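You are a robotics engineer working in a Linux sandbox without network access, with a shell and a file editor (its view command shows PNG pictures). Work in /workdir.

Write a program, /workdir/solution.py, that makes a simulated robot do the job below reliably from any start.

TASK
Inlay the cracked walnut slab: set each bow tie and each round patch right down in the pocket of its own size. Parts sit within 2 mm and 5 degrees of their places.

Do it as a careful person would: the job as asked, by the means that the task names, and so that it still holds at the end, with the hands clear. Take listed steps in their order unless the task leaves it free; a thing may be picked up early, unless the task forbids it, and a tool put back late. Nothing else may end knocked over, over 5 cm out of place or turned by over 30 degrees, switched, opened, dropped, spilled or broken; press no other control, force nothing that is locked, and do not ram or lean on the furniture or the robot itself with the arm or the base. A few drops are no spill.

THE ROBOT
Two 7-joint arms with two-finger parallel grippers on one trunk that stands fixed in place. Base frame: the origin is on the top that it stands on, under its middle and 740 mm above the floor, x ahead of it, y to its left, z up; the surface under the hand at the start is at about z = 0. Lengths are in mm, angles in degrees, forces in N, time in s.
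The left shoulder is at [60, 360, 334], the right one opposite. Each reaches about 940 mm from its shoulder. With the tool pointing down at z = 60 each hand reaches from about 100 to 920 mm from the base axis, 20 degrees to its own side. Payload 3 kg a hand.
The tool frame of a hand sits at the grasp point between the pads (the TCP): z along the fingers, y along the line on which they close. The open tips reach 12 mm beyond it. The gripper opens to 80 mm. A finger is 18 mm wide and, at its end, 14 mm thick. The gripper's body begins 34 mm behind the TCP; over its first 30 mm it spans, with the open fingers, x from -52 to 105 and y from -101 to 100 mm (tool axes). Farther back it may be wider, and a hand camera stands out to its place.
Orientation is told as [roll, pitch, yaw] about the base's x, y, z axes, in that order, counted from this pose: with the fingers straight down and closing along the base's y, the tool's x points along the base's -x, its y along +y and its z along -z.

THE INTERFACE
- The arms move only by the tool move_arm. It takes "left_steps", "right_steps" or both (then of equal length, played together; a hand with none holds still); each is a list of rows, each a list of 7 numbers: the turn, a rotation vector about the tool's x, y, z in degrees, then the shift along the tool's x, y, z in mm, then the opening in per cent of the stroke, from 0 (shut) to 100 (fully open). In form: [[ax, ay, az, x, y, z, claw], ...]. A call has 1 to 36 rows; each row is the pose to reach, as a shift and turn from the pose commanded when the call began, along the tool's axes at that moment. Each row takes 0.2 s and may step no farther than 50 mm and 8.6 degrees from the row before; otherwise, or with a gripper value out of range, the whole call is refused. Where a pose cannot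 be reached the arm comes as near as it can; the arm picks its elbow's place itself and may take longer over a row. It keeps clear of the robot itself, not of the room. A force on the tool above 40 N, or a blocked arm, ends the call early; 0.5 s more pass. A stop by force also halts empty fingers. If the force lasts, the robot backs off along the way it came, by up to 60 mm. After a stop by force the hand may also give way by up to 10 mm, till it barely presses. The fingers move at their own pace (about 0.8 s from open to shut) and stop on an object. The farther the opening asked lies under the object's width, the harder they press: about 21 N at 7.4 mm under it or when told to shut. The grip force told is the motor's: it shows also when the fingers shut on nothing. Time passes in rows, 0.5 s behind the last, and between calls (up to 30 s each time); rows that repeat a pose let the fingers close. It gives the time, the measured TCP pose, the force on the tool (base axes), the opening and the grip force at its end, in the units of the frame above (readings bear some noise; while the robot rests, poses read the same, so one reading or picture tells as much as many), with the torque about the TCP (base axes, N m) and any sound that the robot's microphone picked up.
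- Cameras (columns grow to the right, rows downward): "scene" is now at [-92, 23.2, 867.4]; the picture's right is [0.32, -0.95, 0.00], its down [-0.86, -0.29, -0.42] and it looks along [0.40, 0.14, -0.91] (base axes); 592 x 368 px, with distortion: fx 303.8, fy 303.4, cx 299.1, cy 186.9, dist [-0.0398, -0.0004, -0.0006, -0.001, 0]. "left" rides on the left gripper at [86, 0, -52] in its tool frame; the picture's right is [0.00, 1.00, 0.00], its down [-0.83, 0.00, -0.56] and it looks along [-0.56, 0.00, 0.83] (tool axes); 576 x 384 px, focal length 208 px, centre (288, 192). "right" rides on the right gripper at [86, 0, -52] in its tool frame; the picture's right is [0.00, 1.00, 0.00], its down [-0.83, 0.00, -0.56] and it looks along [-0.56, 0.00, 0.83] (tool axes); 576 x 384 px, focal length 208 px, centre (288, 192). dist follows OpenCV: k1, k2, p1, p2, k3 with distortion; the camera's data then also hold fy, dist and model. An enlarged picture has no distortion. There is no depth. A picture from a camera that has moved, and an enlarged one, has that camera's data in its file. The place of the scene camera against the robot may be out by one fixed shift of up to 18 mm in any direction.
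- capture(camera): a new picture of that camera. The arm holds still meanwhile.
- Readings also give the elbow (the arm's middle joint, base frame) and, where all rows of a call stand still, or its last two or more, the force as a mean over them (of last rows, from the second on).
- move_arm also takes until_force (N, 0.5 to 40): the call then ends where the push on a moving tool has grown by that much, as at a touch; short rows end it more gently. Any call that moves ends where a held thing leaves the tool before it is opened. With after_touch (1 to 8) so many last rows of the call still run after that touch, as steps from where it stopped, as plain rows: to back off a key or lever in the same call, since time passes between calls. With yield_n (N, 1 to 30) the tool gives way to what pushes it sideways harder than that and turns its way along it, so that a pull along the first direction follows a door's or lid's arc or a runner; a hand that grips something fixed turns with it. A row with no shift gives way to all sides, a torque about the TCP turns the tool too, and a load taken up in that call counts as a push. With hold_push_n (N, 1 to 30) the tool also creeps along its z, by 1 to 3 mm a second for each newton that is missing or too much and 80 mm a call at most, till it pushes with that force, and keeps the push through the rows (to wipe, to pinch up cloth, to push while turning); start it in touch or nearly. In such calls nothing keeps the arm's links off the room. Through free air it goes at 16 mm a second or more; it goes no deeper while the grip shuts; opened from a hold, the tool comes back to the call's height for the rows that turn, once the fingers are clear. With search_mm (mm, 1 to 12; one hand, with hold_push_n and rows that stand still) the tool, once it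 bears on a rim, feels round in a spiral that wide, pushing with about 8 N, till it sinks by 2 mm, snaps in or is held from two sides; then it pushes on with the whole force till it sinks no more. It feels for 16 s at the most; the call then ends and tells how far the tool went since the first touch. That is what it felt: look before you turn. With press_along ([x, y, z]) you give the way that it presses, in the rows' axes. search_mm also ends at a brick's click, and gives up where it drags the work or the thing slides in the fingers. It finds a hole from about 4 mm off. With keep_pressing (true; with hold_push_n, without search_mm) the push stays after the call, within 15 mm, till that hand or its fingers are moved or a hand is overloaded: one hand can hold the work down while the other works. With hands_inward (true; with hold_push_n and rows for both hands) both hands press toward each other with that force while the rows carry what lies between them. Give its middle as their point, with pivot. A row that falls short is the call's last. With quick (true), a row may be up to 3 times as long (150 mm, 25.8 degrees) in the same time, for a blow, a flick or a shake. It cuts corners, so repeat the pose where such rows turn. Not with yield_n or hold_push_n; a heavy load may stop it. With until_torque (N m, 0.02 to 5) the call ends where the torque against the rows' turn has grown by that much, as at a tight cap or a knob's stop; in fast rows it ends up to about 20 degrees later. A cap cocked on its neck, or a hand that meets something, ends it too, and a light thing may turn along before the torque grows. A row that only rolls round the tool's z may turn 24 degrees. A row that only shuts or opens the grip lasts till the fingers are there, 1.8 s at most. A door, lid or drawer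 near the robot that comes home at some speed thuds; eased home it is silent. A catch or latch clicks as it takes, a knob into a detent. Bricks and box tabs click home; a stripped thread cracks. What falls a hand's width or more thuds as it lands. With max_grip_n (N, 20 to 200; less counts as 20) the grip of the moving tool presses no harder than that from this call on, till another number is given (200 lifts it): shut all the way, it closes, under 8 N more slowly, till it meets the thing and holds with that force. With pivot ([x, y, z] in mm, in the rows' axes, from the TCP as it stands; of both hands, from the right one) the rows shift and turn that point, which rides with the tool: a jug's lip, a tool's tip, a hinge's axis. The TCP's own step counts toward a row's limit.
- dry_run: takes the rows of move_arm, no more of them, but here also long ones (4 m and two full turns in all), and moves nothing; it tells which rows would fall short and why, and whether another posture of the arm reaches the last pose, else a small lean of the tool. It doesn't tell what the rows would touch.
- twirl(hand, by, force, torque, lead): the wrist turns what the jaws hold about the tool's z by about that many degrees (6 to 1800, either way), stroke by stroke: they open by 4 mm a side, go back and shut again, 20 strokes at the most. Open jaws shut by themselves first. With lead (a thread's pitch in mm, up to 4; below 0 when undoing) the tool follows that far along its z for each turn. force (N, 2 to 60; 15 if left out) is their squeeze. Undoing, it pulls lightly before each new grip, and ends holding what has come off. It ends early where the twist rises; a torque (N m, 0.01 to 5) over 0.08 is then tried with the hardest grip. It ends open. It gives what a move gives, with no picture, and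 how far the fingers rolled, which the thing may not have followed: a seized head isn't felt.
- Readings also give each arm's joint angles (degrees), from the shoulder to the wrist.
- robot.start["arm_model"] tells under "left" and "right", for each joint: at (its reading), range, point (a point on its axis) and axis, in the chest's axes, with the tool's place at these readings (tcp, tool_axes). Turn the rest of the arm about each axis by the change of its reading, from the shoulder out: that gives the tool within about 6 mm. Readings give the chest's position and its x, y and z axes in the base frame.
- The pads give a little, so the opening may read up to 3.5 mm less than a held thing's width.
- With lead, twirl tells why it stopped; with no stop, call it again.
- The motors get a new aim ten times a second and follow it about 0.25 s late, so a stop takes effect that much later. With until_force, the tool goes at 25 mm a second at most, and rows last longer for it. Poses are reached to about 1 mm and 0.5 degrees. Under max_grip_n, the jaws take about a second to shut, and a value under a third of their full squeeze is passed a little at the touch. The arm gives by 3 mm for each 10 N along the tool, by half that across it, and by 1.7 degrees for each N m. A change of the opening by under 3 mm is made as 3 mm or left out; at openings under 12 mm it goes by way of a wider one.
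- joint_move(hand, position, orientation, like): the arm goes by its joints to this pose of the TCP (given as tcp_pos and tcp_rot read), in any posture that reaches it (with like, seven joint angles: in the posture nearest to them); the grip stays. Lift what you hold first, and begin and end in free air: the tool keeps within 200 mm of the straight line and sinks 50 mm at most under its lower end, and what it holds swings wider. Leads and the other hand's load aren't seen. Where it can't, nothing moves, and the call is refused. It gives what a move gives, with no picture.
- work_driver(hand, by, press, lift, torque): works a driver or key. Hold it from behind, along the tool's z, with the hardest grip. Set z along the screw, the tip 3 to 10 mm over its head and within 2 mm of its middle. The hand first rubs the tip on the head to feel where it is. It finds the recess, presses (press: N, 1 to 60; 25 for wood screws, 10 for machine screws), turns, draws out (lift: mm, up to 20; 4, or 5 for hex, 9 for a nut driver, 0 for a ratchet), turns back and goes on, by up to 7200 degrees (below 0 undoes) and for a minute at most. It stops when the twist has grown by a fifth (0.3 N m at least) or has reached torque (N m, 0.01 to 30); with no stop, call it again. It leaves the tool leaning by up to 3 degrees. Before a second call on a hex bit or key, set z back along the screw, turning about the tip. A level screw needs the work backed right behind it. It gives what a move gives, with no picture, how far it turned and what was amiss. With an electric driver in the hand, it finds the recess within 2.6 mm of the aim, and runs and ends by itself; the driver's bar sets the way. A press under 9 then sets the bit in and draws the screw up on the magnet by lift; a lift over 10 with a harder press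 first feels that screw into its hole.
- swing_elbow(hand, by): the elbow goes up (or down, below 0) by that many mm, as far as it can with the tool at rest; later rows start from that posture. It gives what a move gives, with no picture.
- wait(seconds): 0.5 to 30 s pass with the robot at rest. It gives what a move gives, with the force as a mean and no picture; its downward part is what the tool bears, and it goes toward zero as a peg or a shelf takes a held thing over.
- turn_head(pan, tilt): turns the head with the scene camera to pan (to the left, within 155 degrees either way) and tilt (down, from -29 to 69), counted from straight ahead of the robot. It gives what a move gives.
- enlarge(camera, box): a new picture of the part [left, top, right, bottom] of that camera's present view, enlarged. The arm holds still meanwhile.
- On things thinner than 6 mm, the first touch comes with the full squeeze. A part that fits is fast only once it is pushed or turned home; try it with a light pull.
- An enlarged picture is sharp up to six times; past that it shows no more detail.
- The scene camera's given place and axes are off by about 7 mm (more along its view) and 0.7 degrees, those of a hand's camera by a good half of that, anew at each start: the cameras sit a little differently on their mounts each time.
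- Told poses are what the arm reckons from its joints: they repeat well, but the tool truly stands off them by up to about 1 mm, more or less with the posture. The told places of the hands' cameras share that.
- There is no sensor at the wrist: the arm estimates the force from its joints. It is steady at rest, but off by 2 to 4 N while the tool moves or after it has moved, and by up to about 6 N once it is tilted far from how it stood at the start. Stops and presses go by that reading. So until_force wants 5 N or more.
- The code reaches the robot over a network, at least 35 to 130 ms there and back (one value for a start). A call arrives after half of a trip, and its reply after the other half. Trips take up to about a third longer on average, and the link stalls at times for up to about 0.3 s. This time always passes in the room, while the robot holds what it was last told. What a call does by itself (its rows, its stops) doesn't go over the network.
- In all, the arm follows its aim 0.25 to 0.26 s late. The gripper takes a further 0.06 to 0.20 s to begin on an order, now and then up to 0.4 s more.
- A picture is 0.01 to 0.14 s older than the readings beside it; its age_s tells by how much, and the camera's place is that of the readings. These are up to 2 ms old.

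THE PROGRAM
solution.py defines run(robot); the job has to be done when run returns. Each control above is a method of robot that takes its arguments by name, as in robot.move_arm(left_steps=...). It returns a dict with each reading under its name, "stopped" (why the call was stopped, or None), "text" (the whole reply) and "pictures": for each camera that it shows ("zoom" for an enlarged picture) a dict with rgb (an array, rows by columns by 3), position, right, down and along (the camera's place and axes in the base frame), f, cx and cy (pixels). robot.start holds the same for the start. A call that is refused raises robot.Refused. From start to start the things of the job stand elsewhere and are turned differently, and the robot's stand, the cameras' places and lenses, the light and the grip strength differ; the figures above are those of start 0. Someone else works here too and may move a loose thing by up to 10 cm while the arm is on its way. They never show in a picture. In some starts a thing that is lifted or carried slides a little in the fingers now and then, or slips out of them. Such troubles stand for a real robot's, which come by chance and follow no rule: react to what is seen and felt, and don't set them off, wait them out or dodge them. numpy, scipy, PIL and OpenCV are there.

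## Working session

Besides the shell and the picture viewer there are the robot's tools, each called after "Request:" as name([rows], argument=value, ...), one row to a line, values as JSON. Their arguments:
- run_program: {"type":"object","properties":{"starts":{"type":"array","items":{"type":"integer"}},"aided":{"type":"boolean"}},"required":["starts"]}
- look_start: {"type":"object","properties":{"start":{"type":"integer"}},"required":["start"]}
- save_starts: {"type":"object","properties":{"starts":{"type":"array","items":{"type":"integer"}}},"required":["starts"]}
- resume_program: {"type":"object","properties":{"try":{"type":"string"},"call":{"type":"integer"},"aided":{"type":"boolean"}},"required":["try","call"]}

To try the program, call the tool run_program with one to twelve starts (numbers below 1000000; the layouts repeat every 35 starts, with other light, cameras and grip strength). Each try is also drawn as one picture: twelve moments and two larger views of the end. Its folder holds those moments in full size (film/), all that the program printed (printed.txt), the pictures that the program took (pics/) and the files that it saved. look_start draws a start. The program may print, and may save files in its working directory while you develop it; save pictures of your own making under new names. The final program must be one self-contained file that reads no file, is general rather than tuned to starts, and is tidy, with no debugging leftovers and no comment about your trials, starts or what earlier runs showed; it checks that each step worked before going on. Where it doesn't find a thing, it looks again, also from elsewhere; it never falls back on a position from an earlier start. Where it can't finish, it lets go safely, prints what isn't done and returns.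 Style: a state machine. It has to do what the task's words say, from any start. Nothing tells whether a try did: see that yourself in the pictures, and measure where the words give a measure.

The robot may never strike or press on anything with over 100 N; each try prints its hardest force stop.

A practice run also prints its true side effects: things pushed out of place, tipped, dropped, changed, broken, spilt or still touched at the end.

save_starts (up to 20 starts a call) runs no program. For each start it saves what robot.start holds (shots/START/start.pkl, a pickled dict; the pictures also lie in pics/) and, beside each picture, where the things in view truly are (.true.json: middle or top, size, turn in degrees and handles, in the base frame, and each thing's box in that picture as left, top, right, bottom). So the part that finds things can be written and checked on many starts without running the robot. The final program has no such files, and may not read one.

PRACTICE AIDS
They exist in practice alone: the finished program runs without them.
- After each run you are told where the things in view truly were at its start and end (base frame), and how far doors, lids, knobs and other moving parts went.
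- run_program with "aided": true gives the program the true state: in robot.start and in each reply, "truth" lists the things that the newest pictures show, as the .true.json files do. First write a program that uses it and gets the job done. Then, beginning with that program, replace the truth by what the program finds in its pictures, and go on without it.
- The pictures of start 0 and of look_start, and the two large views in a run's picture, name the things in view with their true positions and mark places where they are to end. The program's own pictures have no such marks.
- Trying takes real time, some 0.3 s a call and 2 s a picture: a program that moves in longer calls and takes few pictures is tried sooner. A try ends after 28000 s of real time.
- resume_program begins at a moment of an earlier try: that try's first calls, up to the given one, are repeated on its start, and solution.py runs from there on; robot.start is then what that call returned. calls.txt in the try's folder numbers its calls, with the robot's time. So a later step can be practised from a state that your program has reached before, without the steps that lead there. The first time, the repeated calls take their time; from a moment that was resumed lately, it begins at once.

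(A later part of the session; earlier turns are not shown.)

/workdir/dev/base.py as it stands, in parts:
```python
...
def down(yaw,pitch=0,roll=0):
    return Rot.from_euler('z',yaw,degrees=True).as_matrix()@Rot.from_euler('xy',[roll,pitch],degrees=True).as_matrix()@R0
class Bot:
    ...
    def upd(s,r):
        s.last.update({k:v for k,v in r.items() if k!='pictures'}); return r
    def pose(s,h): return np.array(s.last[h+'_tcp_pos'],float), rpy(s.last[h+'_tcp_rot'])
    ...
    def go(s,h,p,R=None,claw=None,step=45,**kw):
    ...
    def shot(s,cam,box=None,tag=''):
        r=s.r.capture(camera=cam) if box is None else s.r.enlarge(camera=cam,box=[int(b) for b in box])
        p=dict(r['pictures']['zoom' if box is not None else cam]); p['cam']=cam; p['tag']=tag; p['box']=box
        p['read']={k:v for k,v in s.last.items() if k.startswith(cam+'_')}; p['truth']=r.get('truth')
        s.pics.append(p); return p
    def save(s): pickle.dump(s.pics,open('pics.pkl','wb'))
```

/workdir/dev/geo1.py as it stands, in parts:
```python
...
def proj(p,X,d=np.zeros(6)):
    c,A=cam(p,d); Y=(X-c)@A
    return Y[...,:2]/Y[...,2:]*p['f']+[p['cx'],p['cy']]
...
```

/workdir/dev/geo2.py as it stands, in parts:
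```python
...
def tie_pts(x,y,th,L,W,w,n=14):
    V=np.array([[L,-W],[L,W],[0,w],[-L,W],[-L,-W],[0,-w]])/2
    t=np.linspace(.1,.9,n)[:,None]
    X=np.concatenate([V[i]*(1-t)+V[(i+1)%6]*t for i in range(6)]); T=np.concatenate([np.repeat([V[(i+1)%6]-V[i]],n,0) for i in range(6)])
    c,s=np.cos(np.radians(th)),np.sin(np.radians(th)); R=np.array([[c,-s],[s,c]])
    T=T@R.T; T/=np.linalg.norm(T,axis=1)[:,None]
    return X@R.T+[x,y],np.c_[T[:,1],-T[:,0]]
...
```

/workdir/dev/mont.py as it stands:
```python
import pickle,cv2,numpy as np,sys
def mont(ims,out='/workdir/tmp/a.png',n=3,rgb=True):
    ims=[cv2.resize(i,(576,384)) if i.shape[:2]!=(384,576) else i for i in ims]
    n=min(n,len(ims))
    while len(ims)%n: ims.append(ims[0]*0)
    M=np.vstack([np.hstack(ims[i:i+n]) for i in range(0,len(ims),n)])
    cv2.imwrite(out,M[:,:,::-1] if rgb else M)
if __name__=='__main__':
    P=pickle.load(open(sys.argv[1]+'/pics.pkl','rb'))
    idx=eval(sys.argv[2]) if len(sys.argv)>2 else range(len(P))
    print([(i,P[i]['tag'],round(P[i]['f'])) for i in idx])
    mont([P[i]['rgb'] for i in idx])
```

View /workdir/tmp/a.png

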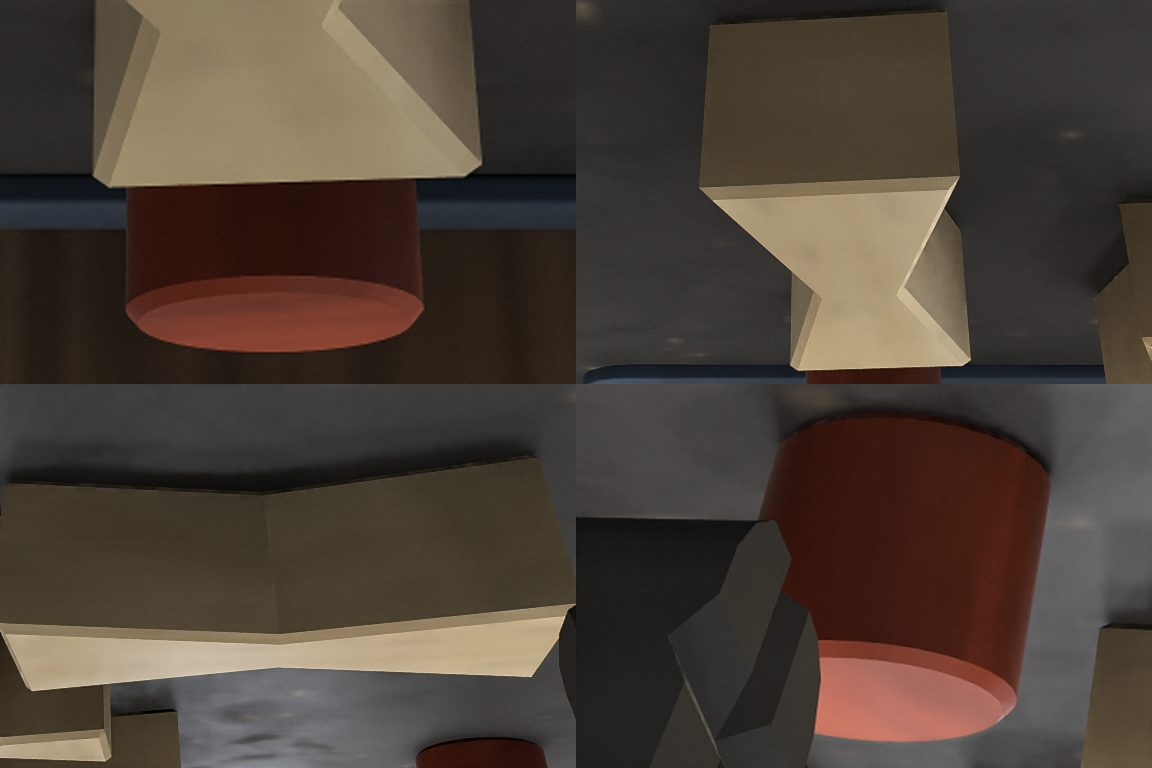

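```bash
cd /workdir
cat > dev/e5.py <<'EOF'
def jm(b,h,p,rot,like):
    t=b.last['time_s']
    try:
        r=b.upd(b.r.joint_move(hand=h,position=p,orientation=rot,like=like))
    except b.r.Refused as e: print('refused',e)
def run(robot):
    b=Bot(robot); b.quiet=1
    for h in ('left','right'):
        p,R=b.pose(h); b.go(h,[p[0],p[1],max(p[2],370)])
    jm(b,'right',[380,-200,200],[0,0,0],[20,-20,0,150,0,50,20])
    jm(b,'left',[380,200,330],[0,0,-90],[20,-20,0,150,0,50,-70])
    b.go('left',[380,200,250],down(-90,-45))
    b.shot('left',[140,0,436,260]); b.shot('left')
    b.go('right',[380,-200,200],down(90),claw=30)
    b.shot('left',[140,0,436,260])
    b.go('right',[380,-200,200],down(-90))
    b.shot('left',[140,0,436,260])
    b.go('left',[380,200,250],down(-130,-45))
    b.shot('left')
    b.go('left',[380,200,250],down(0,-25))
    b.go('right',[380,-400,200],down(-90))
    b.go('left',[330,0,250],down(0,-20))
    b.shot('left')
    b.save()
EOF
cat dev/base.py dev/e5.py > solution.py
```

```text
(no output)
```

Request:
run_program(starts=[4])

```text
start 4: the program ran to its end; ended at 27 s after 17 calls; force stops 0; side effects: none; picture: runs/010_start4/film.png
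truly, at the start (base frame, mm): maple bow tie middle [313.0, -355.0, 11.0], turned -84.0 degrees; maple bow tie middle [218.0, 293.0, 11.0], turned -75.0 degrees; maple bow tie middle [379.0, 295.0, 11.0], turned -94.0 degrees; maple bow tie middle [440.0, -404.0, 11.0], turned -83.0 degrees; maple bow tie middle [147.0, -246.0, 11.0], turned -93.0 degrees; maple bow tie middle [516.0, 304.0, 11.0], turned -76.0 degrees; maple bow tie middle [286.0, 284.0, 11.0], turned -93.0 degrees; maple bow tie middle [387.0, -359.0, 11.0], turned -84.0 degrees; round red patch middle [328.0, 345.0, 11.0], turned -93.0 degrees; round red patch middle [299.0, -477.0, 11.0], turned 139.0 degrees; round red patch middle [434.0, -324.0, 11.0], turned 24.0 degrees; round red patch middle [466.0, 308.0, 11.0], turned 66.0 degrees; round red patch middle [249.0, 386.0, 11.0], turned -24.0 degrees; leaflet middle [659.0, 35.0, 133.0], turned -88.0 degrees; cracked walnut slab middle [360.0, -40.0, 21.0], turned -90.0 degrees
truly, at the end (base frame, mm): maple bow tie middle [313.0, -355.0, 11.0], turned -84.0 degrees; maple bow tie middle [379.0, 295.0, 11.0], turned -94.0 degrees; maple bow tie middle [440.0, -404.0, 11.0], turned -83.0 degrees; maple bow tie middle [147.0, -246.0, 11.0], turned -93.0 degrees; maple bow tie middle [516.0, 304.0, 11.0], turned -76.0 degrees; maple bow tie middle [286.0, 284.0, 11.0], turned -93.0 degrees; maple bow tie middle [387.0, -359.0, 11.0], turned -84.0 degrees; round red patch middle [328.0, 345.0, 11.0], turned -93.0 degrees; round red patch middle [299.0, -477.0, 11.0], turned 139.0 degrees; round red patch middle [434.0, -324.0, 11.0], turned 24.0 degrees; round red patch middle [466.0, 308.0, 11.0], turned 66.0 degrees; cracked walnut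 slab middle [360.0, -40.0, 21.0], turned -90.0 degrees; leaflet middle [659.0, 35.0, 133.0], turned -88.0 degrees
    ['right hand out of reach, approached as far as the arm can: row 4 (row 4: joint 2, 7 at its end (1 is at the shoulder); short by 36.0 mm and 0.0 degrees)']
```

```bash
cd /workdir; python3 dev/mont.py $(ls -d runs/* | tail -1)
```

```text
[(0, '', 307), (1, '', 208), (2, '', 307), (3, '', 307), (4, '', 208), (5, '', 208)]
```

View /workdir/tmp/a.png

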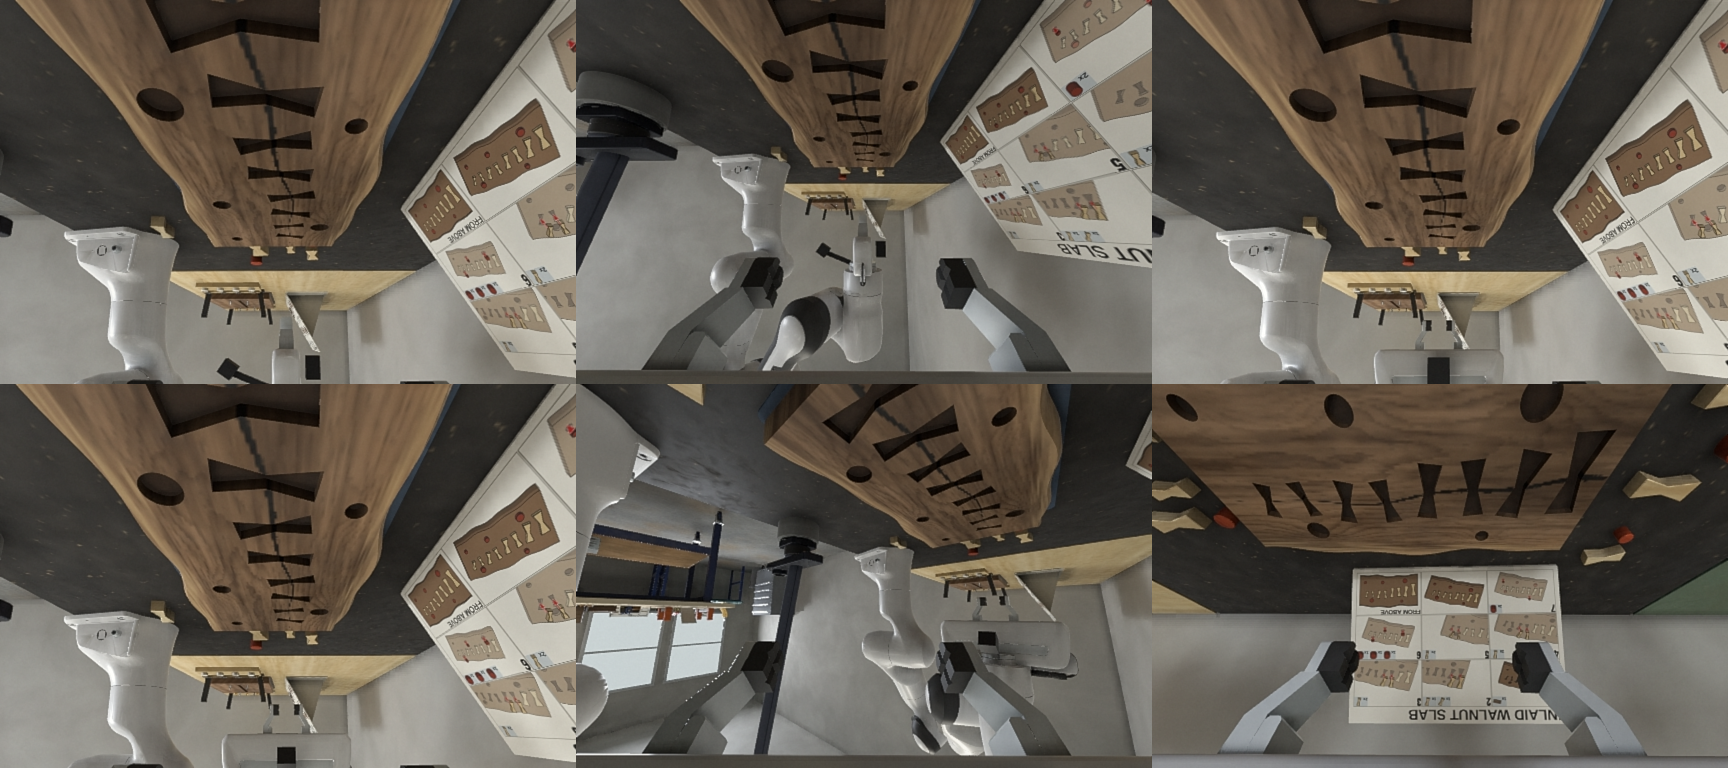

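```bash
cd /workdir; python3 - <<'EOF'
import pickle,cv2,numpy as np,sys
sys.path.insert(0,'dev')
from geo1 import proj
P=pickle.load(open('runs/010_start4/pics.pkl','rb'))
p=P[1]
xs=np.arange(0,600,.75); zs=np.arange(600,-20,-.75)
out=[]
for y in (-200,-360):
    X,Z=np.meshgrid(xs-(100 if y<-300 else 0),zs); uv=proj(p,np.stack([X,np.full_like(X,y),Z],-1)).astype(np.float32)
    im=cv2.remap(p['rgb'],uv[...,0],uv[...,1],cv2.INTER_CUBIC)
    for v in range(0,600,50):
        cv2.line(im,(int(v/.75),0),(int(v/.75),826),(255,255,0),1); cv2.line(im,(0,int((600-v)/.75)),(800,int((600-v)/.75)),(255,255,0),1)
        cv2.putText(im,str(v-(100 if y<-300 else 0)),(int(v/.75)+2,12),0,.4,(255,0,0)); cv2.putText(im,str(v),(0,int((600-v)/.75)-2),0,.4,(255,0,0))
    out.append(im)
cv2.imwrite('tmp/a.png',np.hstack(out)[:,:,::-1])
EOF
```

```text
(no output)
```

View /workdir/tmp/a.png

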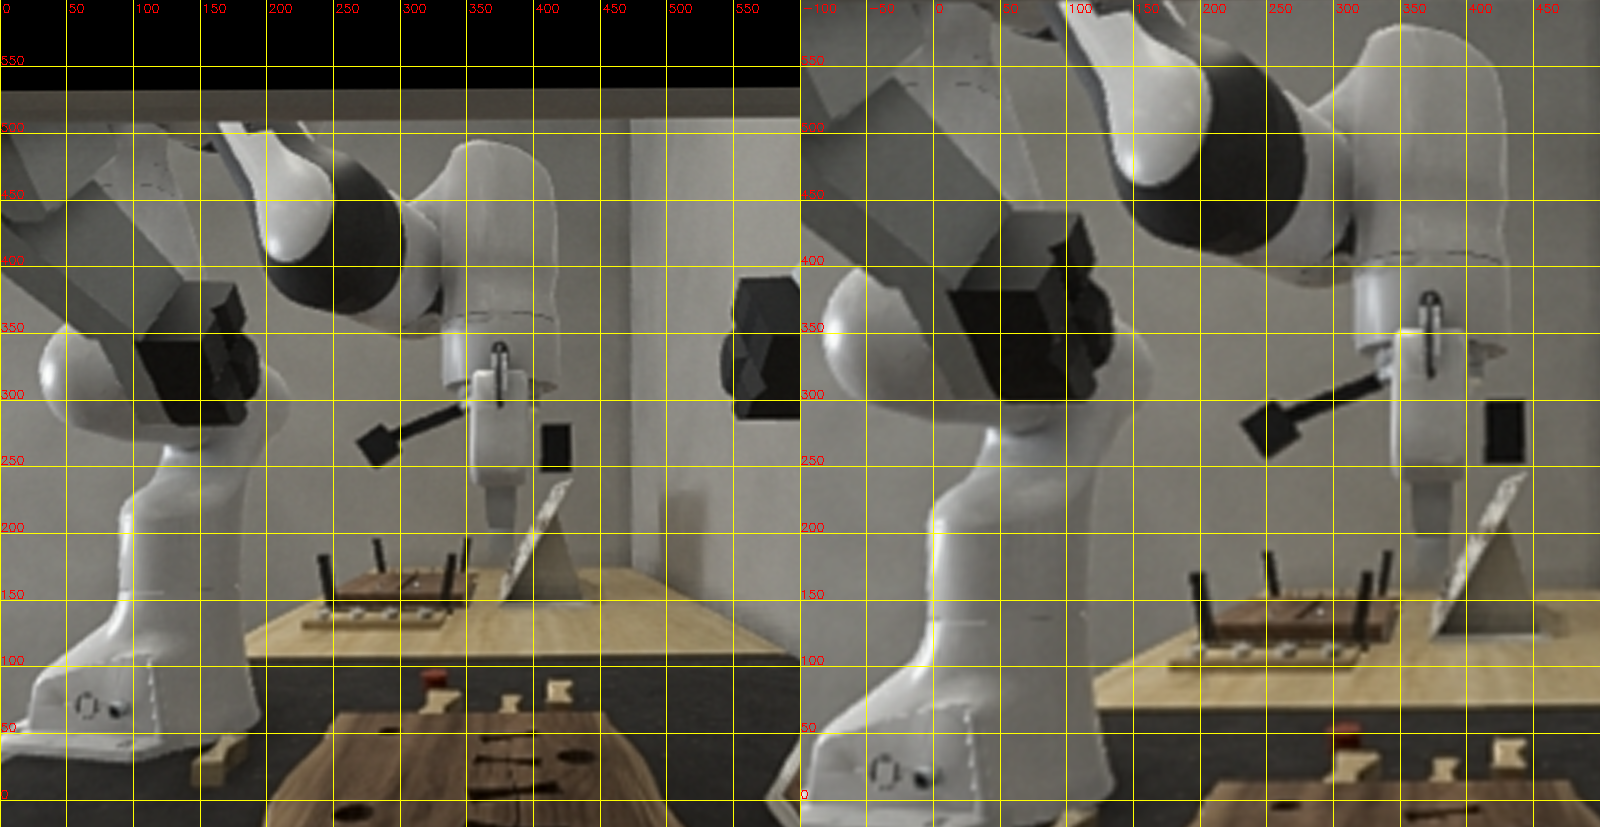

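```bash
cd /workdir; mkdir -p src; cat > src/a_head.py <<'EOF'
"""Inlay the cracked walnut slab: seat every bow tie and round patch in its pocket.

Lengths are in mm, angles in degrees, forces in N.  Poses are 4 x 4 matrices in
the base frame; a part's own frame sits at its middle, with x along a bow tie.
"""
from dataclasses import dataclass
from functools import lru_cache

import cv2
import numpy as np
from scipy.ndimage import gaussian_filter, gaussian_filter1d, map_coordinates
from scipy.optimize import least_squares
from scipy.spatial.transform import Rotation

# The kit, in the order of the leaflet: (form, length or diameter).
KIT = [("tie", 96), ("tie", 84), ("tie", 72), ("tie", 72), ("tie", 60), ("tie", 60),
       ("tie", 48), ("tie", 48), ("round", 35), ("round", 30), ("round", 25),
       ("round", 20), ("round", 20)]
KINDS = list(dict.fromkeys(KIT))
THICK = 21.0                     # of every part
CHAMFER = 1.0
TIE_END, TIE_WAIST = 0.38, 0.16  # widths as shares of the length
POCKET_PLAY = 0.15               # on each side
SLAB_TOP = 39.0
SLAB_SIZE = (470.0, 266.0)
LEAFLET_SIZE = (420.0, 193.0, 265.0)
SIDE = {"left": 1, "right": -1}


# ------------------------------------------------------------------ poses

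def frame(position=(0, 0, 0), axes=None):
    pose = np.eye(4)
    pose[:3, 3] = position
    if axes is not None:
        pose[:3, :3] = axes
    return pose


def turn(vector):
    """The rotation matrix of a rotation vector."""
    return Rotation.from_rotvec(np.array(vector, float), degrees=True).as_matrix()


def turn_of(axes):
    """The rotation vector of a rotation matrix."""
    return Rotation.from_matrix(axes).as_rotvec(degrees=True)


def upright(position, yaw=0.0):
    return frame(position, turn([0, 0, yaw]))


def step(six):
    """The pose change of a shift and a rotation vector."""
    return frame(six[:3], turn(six[3:]))


def moved(pose, shift):
    return frame(pose[:3, 3] + shift, pose[:3, :3])


def between(a, b, share):
    spin = turn(share * turn_of(a[:3, :3].T @ b[:3, :3]))
    return frame(a[:3, 3] + share * (b[:3, 3] - a[:3, 3]), a[:3, :3] @ spin)


def apply(pose, points):
    return np.asarray(points, float) @ pose[:3, :3].T + pose[:3, 3]


def yaw_of(pose):
    return np.degrees(np.arctan2(pose[1, 0], pose[0, 0]))


def tilt_of(pose):
    """How far the pose's z stands off the vertical, either way up."""
    return np.degrees(np.arccos(min(1.0, abs(pose[2, 2]))))


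def apart(a, b):
    """The level distance between two poses."""
    return np.linalg.norm(a[:2, 3] - b[:2, 3])


def wrap(angle, period=360.0):
    return (angle + period / 2) % period - period / 2


def unit(v):
    return v / np.maximum(np.linalg.norm(v, axis=-1, keepdims=True), 1e-12)


inv = np.linalg.inv
FINGERS_DOWN = np.diag([-1.0, 1.0, -1.0])


def hand_pose(position, yaw=0.0, pitch=0.0, roll=0.0):
    axes = Rotation.from_euler("xyz", [roll, pitch, yaw], degrees=True).as_matrix()
    return frame(position, axes @ FINGERS_DOWN)


EOF
cat > src/c_kin.py <<'EOF'
# ------------------------------------------------------------------ arm geometry

def spins(axis, angles):
    """Rotation matrices about one axis by many angles (radians)."""
    k = np.cross(np.eye(3), axis)
    a = np.asarray(angles)[..., None, None]
    return np.eye(3) + np.sin(a) * k + (1 - np.cos(a)) * (k @ k)


def angle_about(axis, u, v):
    """The turn about an axis that brings u toward v (radians)."""
    return np.arctan2(np.cross(u, v) @ axis, (u * v).sum(-1) - (u @ axis) * (v @ axis))


def two_turns(first, second, u, v, branch):
    """Angles a, b about two square axes with spin(first, a) spin(second, b) u = v."""
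    along_first, along_second = v @ first, u @ second
    rest = (u * u).sum(-1) - along_first ** 2 - along_second ** 2
    across = branch * np.sqrt(np.where(rest >= 0, rest, np.nan))
    middle = (along_first[..., None] * first + along_second[..., None] * second
              + across[..., None] * np.cross(first, second))
    return angle_about(first, middle, v), angle_about(second, u, middle)


def rotate(matrices, v):
    return (matrices @ v[..., None])[..., 0]


POST = np.array([[0, 0, 15, 50], [0, 0, 70, 42], [-60, 0, 90, 45]]
                + [[-70, 0, z, 32] for z in range(140, 900, 50)], float)
GRIPPER = np.array([[0, y, z, 26] for y in (-78, -39, 0, 39, 78) for z in (-59, -95)]
                   + [[90, 0, -60, 22], [55, 0, -80, 14], [-38, 0, -60, 20]], float)


class Chain:
    """One arm's kinematics, and balls that cover its links."""

    def __init__(self, model, chest, tool, side):
        self.at = np.array(model["at"])
        self.low, self.high = np.array(model["range"]).T
        self.point = np.array(model["point"]) + chest
        self.axis = unit(np.array(model["axis"]))
        self.tool = tool
        self.shoulder = shoulder = self.point[0]
        elbow, wrist, flange = self.point[[3, 4, 6]]
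        foot, axis, z = shoulder * [1, 1, 0], self.axis, tool[:3, 2]
        upper = unit(self.point[2] - shoulder)
        fore = axis[4] * np.sign(axis[4] @ (wrist - elbow))
        inner = -side * axis[5]
        balls = [(0, foot + [0, 0, 20], 76)]
        balls += [(0, foot + [x, y, 5], 62) for x in (-55, -105) for y in (-36, 36)]
        balls += [(0, foot + [0, 0, h], 62) for h in range(70, 300, 45)]
        balls += [(1, shoulder + s * axis[1], 62) for s in (-60, 0, 60)]
        balls += [(2, shoulder + s * upper, 60) for s in (80, 150, 220)]
        balls += [(3, elbow + s * axis[3], 60) for s in (-55, 0, 55)]
        balls += [(4, wrist - s * fore, 57) for s in (340, 280, 220)]
        balls += [(5, wrist - s * fore + t * inner, r)
                  for s, t, r in ((150, 50, 42), (80, 80, 36), (0, 70, 52))]
        balls += [(6, wrist, 46)] + [(6, flange - s * z, 46) for s in (150, 107, 65)]
        balls += [(7, flange - 30 * z, 46)]
        balls += [(7, apply(tool, b[:3]), b[3]) for b in GRIPPER]
        self.link, self.centre, self.radius = (np.array(c) for c in zip(*balls))

    def carried(self, q):
        """How far each link has come from the model's posture, as rotations and shifts."""
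        change = np.radians(np.atleast_2d(q) - self.at)
        rot, shift = [np.tile(np.eye(3), (len(change), 1, 1))], [np.zeros((len(change), 3))]
        for j in range(7):
            own = spins(self.axis[j], change[:, j])
            shift.append(shift[-1] + rotate(rot[-1], self.point[j] - own @ self.point[j]))
            rot.append(rot[-1] @ own)
        return np.stack(rot, 1), np.stack(shift, 1)

    def place(self, q):
        """The balls' centres and the tool's pose in each posture."""
        rot, shift = self.carried(q)
        centres = rotate(rot[:, self.link], self.centre) + shift[:, self.link]
        tools = np.tile(np.eye(4), (len(rot), 1, 1))
        tools[:, :3, :3], tools[:, :3, 3] = rot[:, 7], shift[:, 7]
        return centres, tools @ self.tool

    def postures(self, pose, spare=4.0):
        """A fine sample of the postures that reach a pose, with room in every joint."""
        a, shoulder, elbow, wrist = self.axis, self.shoulder, self.point[3], self.point[4]
        last = np.radians(np.arange(self.low[6], self.high[6], 2.0) - self.at[6])
        last = np.tile(last, 4)
        wrist_way = np.repeat([1, 1, -1, -1], len(last) // 4)
        shoulder_way = np.repeat([1, -1, 1, -1], len(last) // 4)
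        goal = pose @ inv(self.tool)
        undo = spins(a[6], -last)
        whole = goal[:3, :3] @ undo
        reach = apply(goal, undo @ (wrist - self.point[6]) + self.point[6]) - shoulder
        u, v = wrist - elbow, shoulder - elbow
        with np.errstate(invalid="ignore"):
            cosine = (u @ u + v @ v - (reach ** 2).sum(1)) / (2 * np.sqrt((u @ u) * (v @ v)))
            inside = angle_about(a[3], u, v)
            bend = inside - np.sign(inside) * np.arccos(cosine)
        bent = spins(a[3], bend)
        back = bent.transpose(0, 2, 1) @ v - u
        q5, q6 = two_turns(a[4], a[5], -rotate(whole.transpose(0, 2, 1), reach), back, wrist_way)
        first = whole @ (bent @ spins(a[4], q5) @ spins(a[5], q6)).transpose(0, 2, 1)
        q1, q2 = two_turns(a[0], a[1], np.tile(a[2], (len(last), 1)), first @ a[2], shoulder_way)
        rest = (spins(a[0], q1) @ spins(a[1], q2)).transpose(0, 2, 1) @ first
        q3 = angle_about(a[2], np.tile(a[1], (len(last), 1)), rest @ a[1])
        q = self.at + np.degrees(np.stack([q1, q2, q3, bend, q5, q6, last], 1))
        middle = (self.low + self.high) / 2
        q = middle + wrap(q[np.isfinite(q).all(1)] - middle)
        return q[((q > self.low + spare) & (q < self.high - spare)).all(1)]

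    def own_gap(self, centres, others):
        """The least gap between the arm and itself, the head's post or other balls."""
        def gap(mine, where, radii):
            far = np.linalg.norm(centres[:, mine, None] - where[:, None], axis=-1)
            return (far - self.radius[mine, None] - radii).min((1, 2))
        trunk, upper = self.link <= 1, self.link == 2
        return np.minimum.reduce([
            gap(self.link >= 5, centres[:, trunk], self.radius[trunk]),
            gap(self.link >= 6, centres[:, upper], self.radius[upper]),
            gap(self.link >= 2, others[None, :, :3], others[:, 3])])


EOF
cat > dev/k1.py <<'EOF'
import pickle,time,sys
sys.path.insert(0,'/workdir/dev')
exec(open('/workdir/src/a_head.py').read()); exec(open('/workdir/src/c_kin.py').read())
def chains(s=4):
    d=pickle.load(open(f'/workdir/shots/{s}/start.pkl','rb'))
    return {h:Chain(d['arm_model'][h],np.array(d['chest position']),hand_pose(d[h+'_tcp_pos'],*d[h+'_tcp_rot'][::-1]),SIDE[h]) for h in SIDE}
if __name__=='__main__':
    C=chains(); c=C['right']
    for q in [[-58.4,-54.5,92.3,173.8,88.1,54.7,33.1],[-53.0,-57.6,89.5,173.7,85.9,57.9,35.4],[-57.9,-56.9,92.3,173.6,87.8,57.0,34.0],[-49.5,-59.4,81.3,173.7,78.7,61.7,39.6],[18.5,28.1,32.1,104.4,8.5,71.3,45.9]]:
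        ce,T=c.place(q); print(T[0,:3,3].round(1),c.own_gap(ce,POST).round(1), c.own_gap(ce,POST[:1]+[0,0,-1000,0]).round(1))
    for h in SIDE:
      for T in (hand_pose([400,100,200],0,30),hand_pose([450,SIDE[h]*400,23],90),hand_pose([360,SIDE[h]*360,23],90)):
        t=time.time(); q=C[h].postures(T); ce,TT=C[h].place(q); g=C[h].own_gap(ce,POST); dt=time.time()-t
        k=np.argsort(abs(q[:,2])+abs(q[:,4]))[:3]
        print(h,len(q),abs(TT-T).max((0,)).max().round(3),dt,q[k].round(0).tolist(),g[k].round())
    from geo1 import proj
    from mont import mont
    ims=[]
    for f,i in [('005_start13',0),('005_start13',1),('005_start13',2),('010_start4',1),('010_start4',4),('007_start15',2)]:
        P=pickle.load(open(f'/workdir/runs/{f}/pics.pkl','rb')); p=P[i]; im=p['rgb'].copy(); B=[POST]
        for h in SIDE:
            k=C[h].link==0; B.append(np.c_[C[h].centre[k],C[h].radius[k]])
        if f=='007_start15':
            for h,pp in zip(SIDE,P):
                ce,_=C[h].place(pp['read'][h+'_joint angles']); B.append(np.c_[ce[0],C[h].radius])
        for b in np.vstack(B):
            z=(b[:3]-p['position'])@p['along']
            if z>60: cv2.circle(im,tuple(int(v) for v in proj(p,b[:3])),int(b[3]*p['f']/z),(255,255,0))
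        ims.append(im)
    mont(ims)
EOF
python3 dev/k1.py
```

```text
[ 312.5 -354.9   86.9] [-6.] [48.7]
[ 316.5 -336.9   98.1] [-14.1] [49.2]
[ 313.5 -354.    89. ] [-12.6] [49.8]
[ 320.8 -331.3  123.4] [-10.9] [50.1]
[400.7 100.4 199.6] [258.6] [352.9]
left 102 0.057 0.006580352783203125 [[22.0, 5.0, 9.0, 131.0, 15.0, 70.0, 23.0], [50.0, 6.0, -19.0, 131.0, 18.0, 71.0, 21.0], [-1.0, 6.0, 33.0, 131.0, 13.0, 70.0, 25.0]] [234. 221. 248.]
left 93 0.052 0.004372119903564453 [[-6.0, 20.0, 0.0, 155.0, -1.0, 6.0, 85.0], [-5.0, 20.0, -1.0, 155.0, 2.0, 6.0, 83.0], [-8.0, 20.0, 1.0, 155.0, -4.0, 6.0, 87.0]] [188. 191. 185.]
left 143 0.056 0.00713348388671875 [[0.0, 15.0, -1.0, 170.0, -1.0, -4.0, 91.0], [0.0, 15.0, 0.0, 170.0, 1.0, -4.0, 89.0], [0.0, 15.0, -1.0, 170.0, -4.0, -4.0, 93.0]] [105. 105. 105.]
right 55 0.088 0.003125429153442383 [[45.0, 24.0, 2.0, 104.0, 22.0, 74.0, 37.0], [39.0, 25.0, 9.0, 104.0, 19.0, 73.0, 39.0], [52.0, 25.0, -6.0, 104.0, 25.0, 75.0, 35.0]] [199. 212. 185.]
right 105 0.09 0.0043146610260009766 [[-7.0, 20.0, 0.0, 155.0, -1.0, 6.0, -95.0], [-5.0, 20.0, -0.0, 155.0, 2.0, 6.0, -97.0], [-8.0, 20.0, 1.0, 155.0, -4.0, 6.0, -93.0]] [188. 191. 185.]
right 153 0.084 0.006190061569213867 [[-0.0, 15.0, -0.0, 170.0, -1.0, -4.0, -89.0], [-0.0, 15.0, 1.0, 170.0, 1.0, -4.0, -91.0], [-0.0, 15.0, -1.0, 170.0, -4.0, -4.0, -87.0]] [105. 105. 105.]
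```

View /workdir/tmp/a.png

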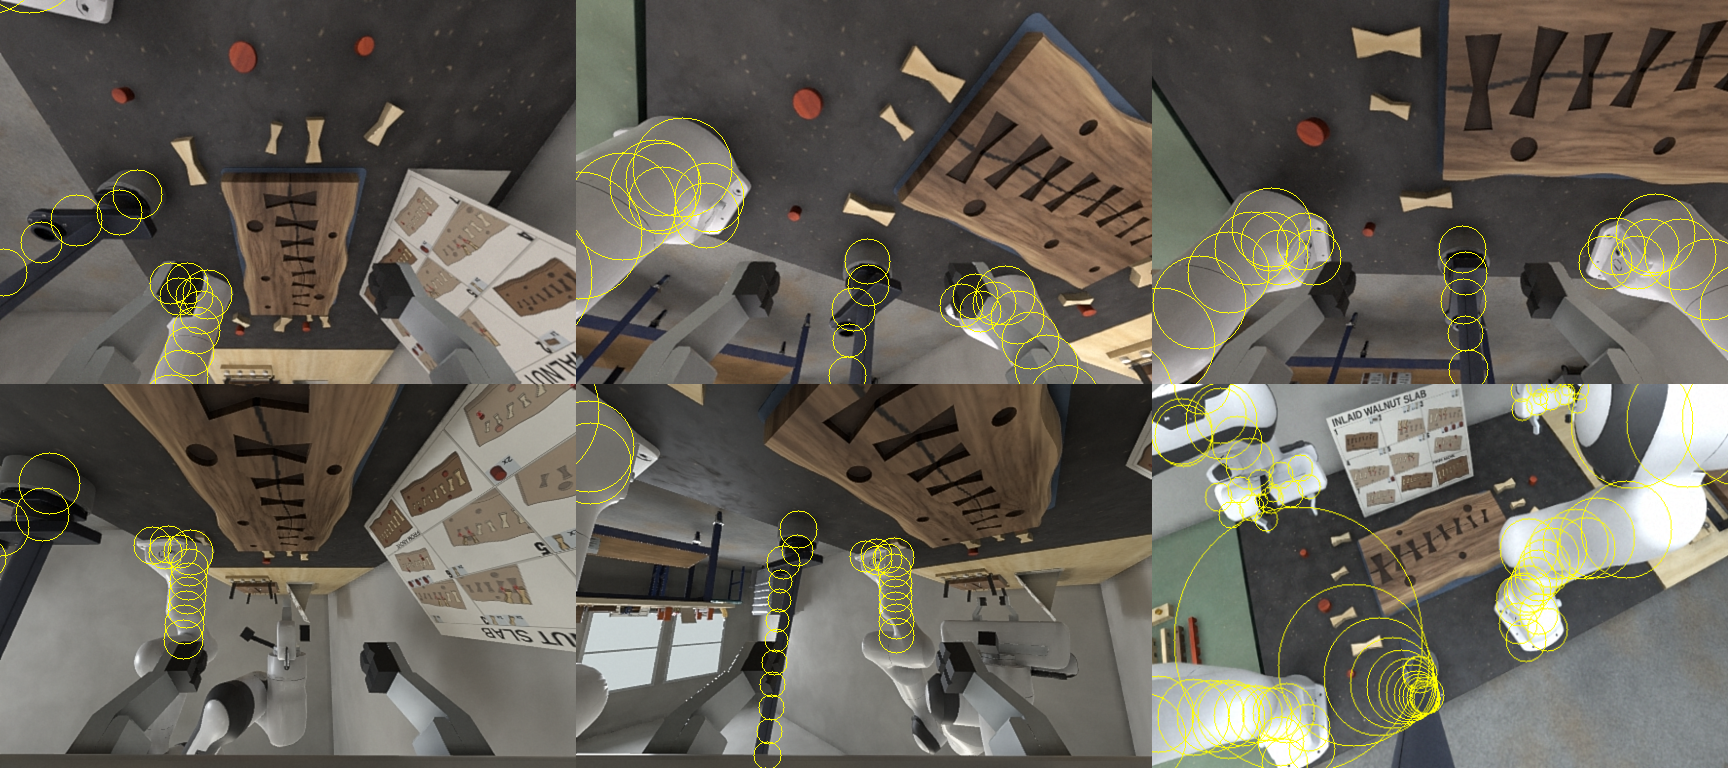

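```bash
cd /workdir; python3 - <<'EOF'
import pickle,cv2,numpy as np,sys
sys.path.insert(0,'dev')
from geo1 import proj
out=[]
for f,i in [('010_start4',4),('005_start13',1)]:
    p=pickle.load(open(f'runs/{f}/pics.pkl','rb'))[i]
    xs=np.arange(-150,150,.75); zs=np.arange(450,-20,-.75)
    X,Z=np.meshgrid(xs,zs); uv=proj(p,np.stack([X,np.full_like(X,0),Z],-1)).astype(np.float32)
    im=cv2.remap(p['rgb'],uv[...,0],uv[...,1],cv2.INTER_CUBIC); im=(255*(im/255)**.6).astype(np.uint8)
    for v in range(0,500,50):
        cv2.line(im,(int(v/.75),0),(int(v/.75),826),(255,255,0),1); cv2.line(im,(0,int((450-v)/.75)),(800,int((450-v)/.75)),(255,255,0),1)
        cv2.putText(im,str(v-150),(int(v/.75)+2,12),0,.4,(255,0,0)); cv2.putText(im,str(v),(0,int((450-v)/.75)-2),0,.4,(255,0,0))
    out.append(im)
cv2.imwrite('tmp/a.png',np.hstack(out)[:,:,::-1])
EOF
```

```text
(no output)
```

View /workdir/tmp/a.png

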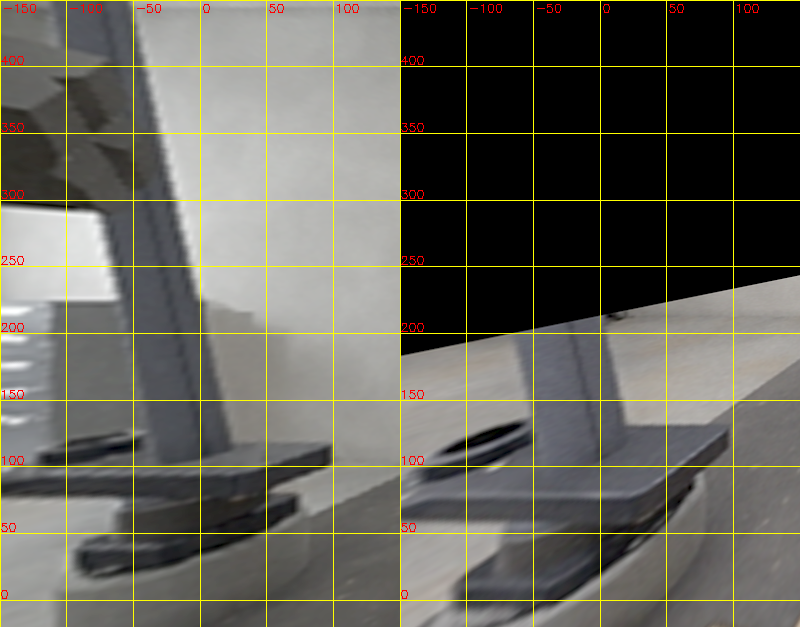

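```bash
cd /workdir; python3 - <<'EOF'
import re
s=open('src/c_kin.py').read()
a=s.index('POST ='); b=s.index('GRIPPER =')
s=s[:a]+'''POST = np.array([[0, 0, 15, 50], [0, 0, 60, 42], [35, 0, 95, 32], [-25, 0, 95, 32],
                 [-80, 0, 100, 35]] + [[17 - 0.226 * z, 0, z, 26] for z in range(130, 900, 40)])
'''+s[b:]
open('src/c_kin.py','w').write(s)
EOF
cd dev; python3 - <<'EOF'
from geo2 import *
d=np.array([-5.05,.1,8.9,-.44,.1,-.22])
ims=[]
for i in (13,12):
    p=P[i]; S=2; im=cv2.resize((255*(p['rgb']/255)**.55).astype(np.uint8),None,fx=S,fy=S,interpolation=cv2.INTER_CUBIC)
    for z,c in ((38.9,(0,255,0)),(29,(255,255,0)),(26,(0,255,255)),(23,(255,0,255)),(20,(255,0,0))):
        for q in ([367.09,97.29,-7.96,84.43,32.31,13.78],):
            X,N=tie_pts(*q,n=8)
            for u in proj(p,np.c_[X,np.full(len(X),z)],d): cv2.circle(im,tuple(int(round(v)) for v in (u+.5)*S-.5),1,c,-1)
    ims.append(im[:,:700])
cv2.imwrite('../tmp/a.png',np.hstack(ims)[:,:,::-1])
EOF
```

```text
(no output)
```

View /workdir/tmp/a.png

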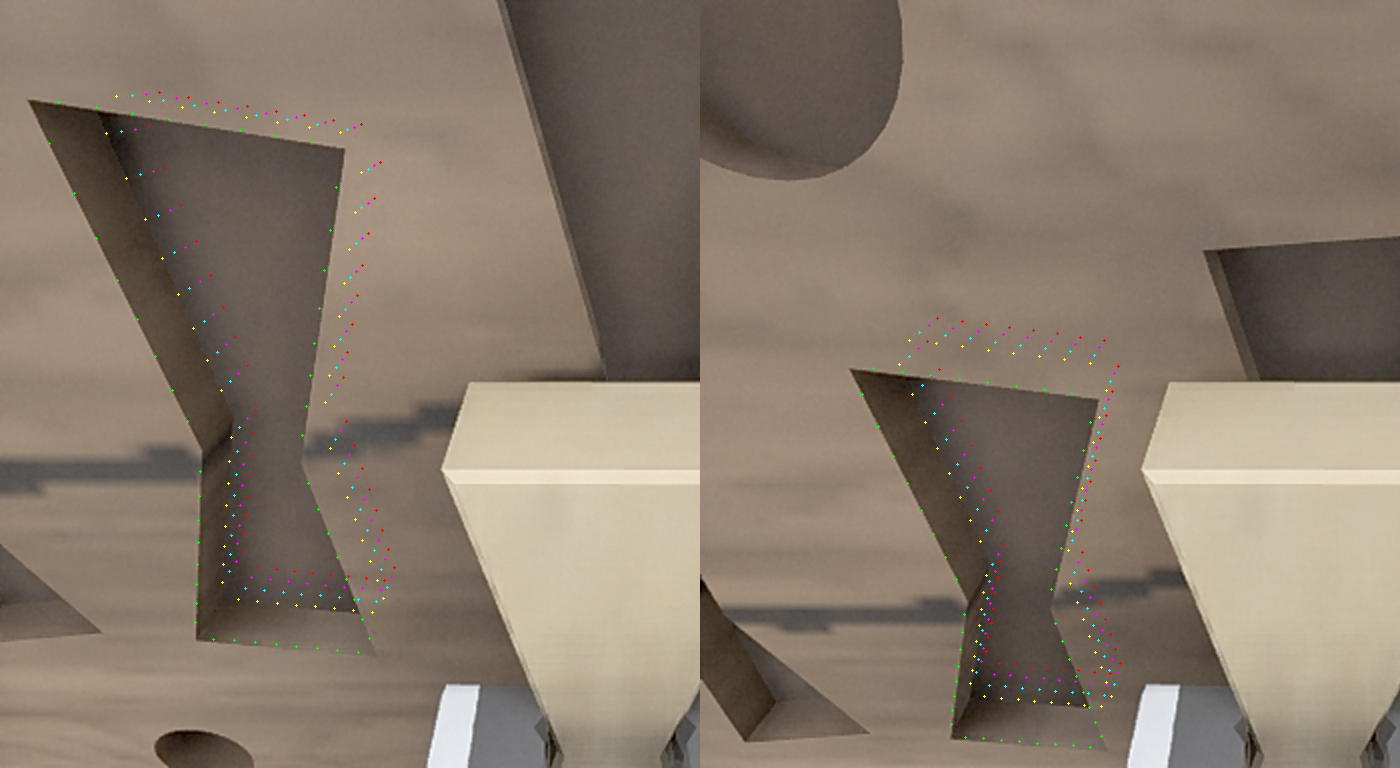

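```bash
cd /workdir
cd dev; cat > c1.py <<'EOF'
import pickle,glob,numpy as np,cv2
from geo1 import proj
def feat(rgb):
    l=np.log(cv2.GaussianBlur(rgb.astype(np.float32),(0,0),.8)+4); return np.stack([l[...,0]-l[...,1],l[...,1]-l[...,2],l[...,1]],-1)
for f in sorted(glob.glob('/workdir/runs/00[67]*')):
    P=pickle.load(open(f+'/pics.pkl','rb')); T=pickle.load(open(f+'/truth.pkl','rb'))
    slab=[t for t in T if 'slab' in t['name']]; sc=np.array(slab[0]['centre'] if slab else [310,-190,0],float)
    for p in P[:2]:
        F=feat(p['rgb'])
        def at(X):
            uv=proj(p,np.array(X,float)).round().astype(int); ok=(uv[:,0]>=0)&(uv[:,0]<576)&(uv[:,1]>=0)&(uv[:,1]<240); uv=uv[ok]; return F[uv[:,1],uv[:,0]]
        s=1 if p['cam']=='left' else -1
        g=np.array([[x,sc[1]+s*y,0] for x in range(150,450,10) for y in range(300,600,10)]); b=np.median(at(g),0)
        w=at([[sc[0]+x,sc[1]+y,39] for x in range(-90,90,5) for y in range(-220,220,5)])-b
        m=at([t['centre'][:2]+[21] for t in T if 'tie' in t['name']])-b; m=m[m[:,2]>.5]
        r=at([t['centre'][:2]+[21] for t in T if 'round' in t['name']])-b
        print(f[-7:],p['cam'][0],'bench',b.round(2),'waln',np.median(w,0).round(2),'dark',w[w[:,2]<np.percentile(w[:,2],6)].mean(0).round(2),'maple',np.median(m,0).round(2),'red',np.median(r,0).round(2))
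EOF
python3 c1.py
```

```text
_start0 l bench [0.07 0.01 4.02] waln [0.19 0.2  0.44] dark [ 0.27  0.28 -0.83] maple [0.06 0.19 1.08] red [0.68 0.26 0.18]
_start0 r bench [ 0.02 -0.01  3.87] waln [0.2  0.21 0.39] dark [ 0.27  0.26 -0.94] maple [0.09 0.22 1.07] red [0.73 0.31 0.21]
start13 l bench [0.05 0.02 4.23] waln [0.19 0.2  0.36] dark [ 0.24  0.24 -0.7 ] maple [0.07 0.18 1.02] red [0.65 0.21 0.22]
start13 r bench [0.03 0.04 4.36] waln [0.19 0.2  0.26] dark [ 0.24  0.26 -0.92] maple [0.07 0.18 0.9 ] red [0.65 0.25 0.22]
start11 l bench [0.02 0.07 4.32] waln [0.19 0.2  0.39] dark [ 0.24  0.28 -0.69] maple [0.07 0.17 0.98] red [0.6  0.15 0.14]
start11 r bench [0.06 0.13 4.28] waln [0.2  0.2  0.26] dark [ 0.26  0.31 -0.92] maple [0.07 0.17 1.05] red [0.64 0.23 0.24]
start15 l bench [-0.05 -0.03  4.25] waln [0.2  0.2  0.34] dark [ 0.23  0.23 -0.68] maple [0.1  0.19 0.99] red [0.6  0.18 0.16]
start15 r bench [-0.04 -0.06  4.19] waln [0.2  0.21 0.43] dark [ 0.25  0.23 -0.86] maple [0.08 0.19 0.99] red [0.67 0.24 0.21]
start18 l bench [0.07 0.06 3.99] waln [0.2  0.21 0.35] dark [ 0.25  0.27 -0.68] maple [0.07 0.17 1.07] red [0.6  0.19 0.16]
start18 r bench [0.05 0.01 4.32] waln [0.19 0.2  0.38] dark [ 0.26  0.26 -0.94] maple [0.06 0.18 1.07] red [0.61 0.22 0.29]
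start19 l bench [0.05 0.08 4.2 ] waln [0.18 0.19 0.37] dark [ 0.22  0.23 -0.66] maple [0.08 0.19 0.96] red [0.61 0.19 0.09]
start19 r bench [-0.08  0.    4.3 ] waln [0.2  0.19 0.49] dark [ 0.2   0.2  -0.69] maple [0.08 0.18 1.13] red [0.7  0.28 0.18]
_start2 l bench [0.05 0.06 4.1 ] waln [0.19 0.2  0.37] dark [ 0.28  0.29 -0.8 ] maple [0.06 0.16 1.11] red [0.61 0.17 0.13]
_start2 r bench [0.06 0.08 4.27] waln [0.19 0.2  0.21] dark [ 0.27  0.29 -1.01] maple [0.07 0.17 1.01] red [0.64 0.19 0.23]
start23 l bench [0.02 0.   4.24] waln [0.2  0.2  0.35] dark [ 0.22  0.21 -0.61] maple [0.08 0.19 1.09] red [0.63 0.2  0.22]
start23 r bench [0.02 0.02 4.15] waln [0.19 0.2  0.34] dark [ 0.25  0.26 -0.89] maple [0.09 0.19 0.98] red [0.65 0.25 0.28]
start24 l bench [0.06 0.07 4.25] waln [0.19 0.2  0.3 ] dark [ 0.25  0.28 -0.73] maple [0.07 0.18 0.97] red [0.63 0.23 0.11]
start24 r bench [-0.14 -0.03  4.2 ] waln [0.21 0.2  0.42] dark [ 0.21  0.21 -0.72] maple [0.08 0.18 1.09] red [0.68 0.24 0.22]
start29 l bench [0.08 0.06 4.18] waln [0.19 0.2  0.39] dark [ 0.28  0.27 -0.88] maple [0.07 0.22 1.05] red [0.59 0.21 0.17]
start29 r bench [0.07 0.08 4.36] waln [0.2  0.2  0.22] dark [ 0.28  0.27 -1.03] maple [0.04 0.16 1.  ] red [0.58 0.2  0.33]
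_start3 l bench [0.03 0.05 3.95] waln [0.2  0.2  0.35] dark [ 0.25  0.27 -0.75] maple [0.07 0.19 1.07] red [0.63 0.18 0.17]
_start3 r bench [-0.01  0.02  4.05] waln [0.2  0.21 0.28] dark [ 0.27  0.31 -0.99] maple [0.08 0.19 1.06] red [0.65 0.21 0.28]
start30 l bench [0.05 0.03 4.17] waln [0.2  0.2  0.39] dark [ 0.27  0.27 -0.75] maple [0.07 0.17 1.02] red [0.64 0.22 0.16]
start30 r bench [0.08 0.04 4.29] waln [0.2  0.2  0.23] dark [ 0.27  0.27 -1.02] maple [0.06 0.18 1.03] red [0.63 0.23 0.24]
start34 l bench [0.04 0.02 4.14] waln [0.19 0.2  0.51] dark [ 0.27  0.27 -0.71] maple [0.08 0.19 1.15] red [0.65 0.27 0.17]
start34 r bench [-0.    0.02  4.33] waln [0.2  0.2  0.21] dark [ 0.25  0.26 -0.93] maple [0.06 0.18 1.08] red [0.65 0.23 0.23]
_start6 l bench [0.02 0.01 4.12] waln [0.2  0.21 0.31] dark [ 0.25  0.25 -0.77] maple [0.1  0.22 1.02] red [0.67 0.19 0.09]
_start6 r bench [ 0.02 -0.    4.01] waln [0.19 0.2  0.45] dark [ 0.27  0.28 -0.88] maple [0.07 0.18 1.14] red [0.72 0.3  0.16]
```

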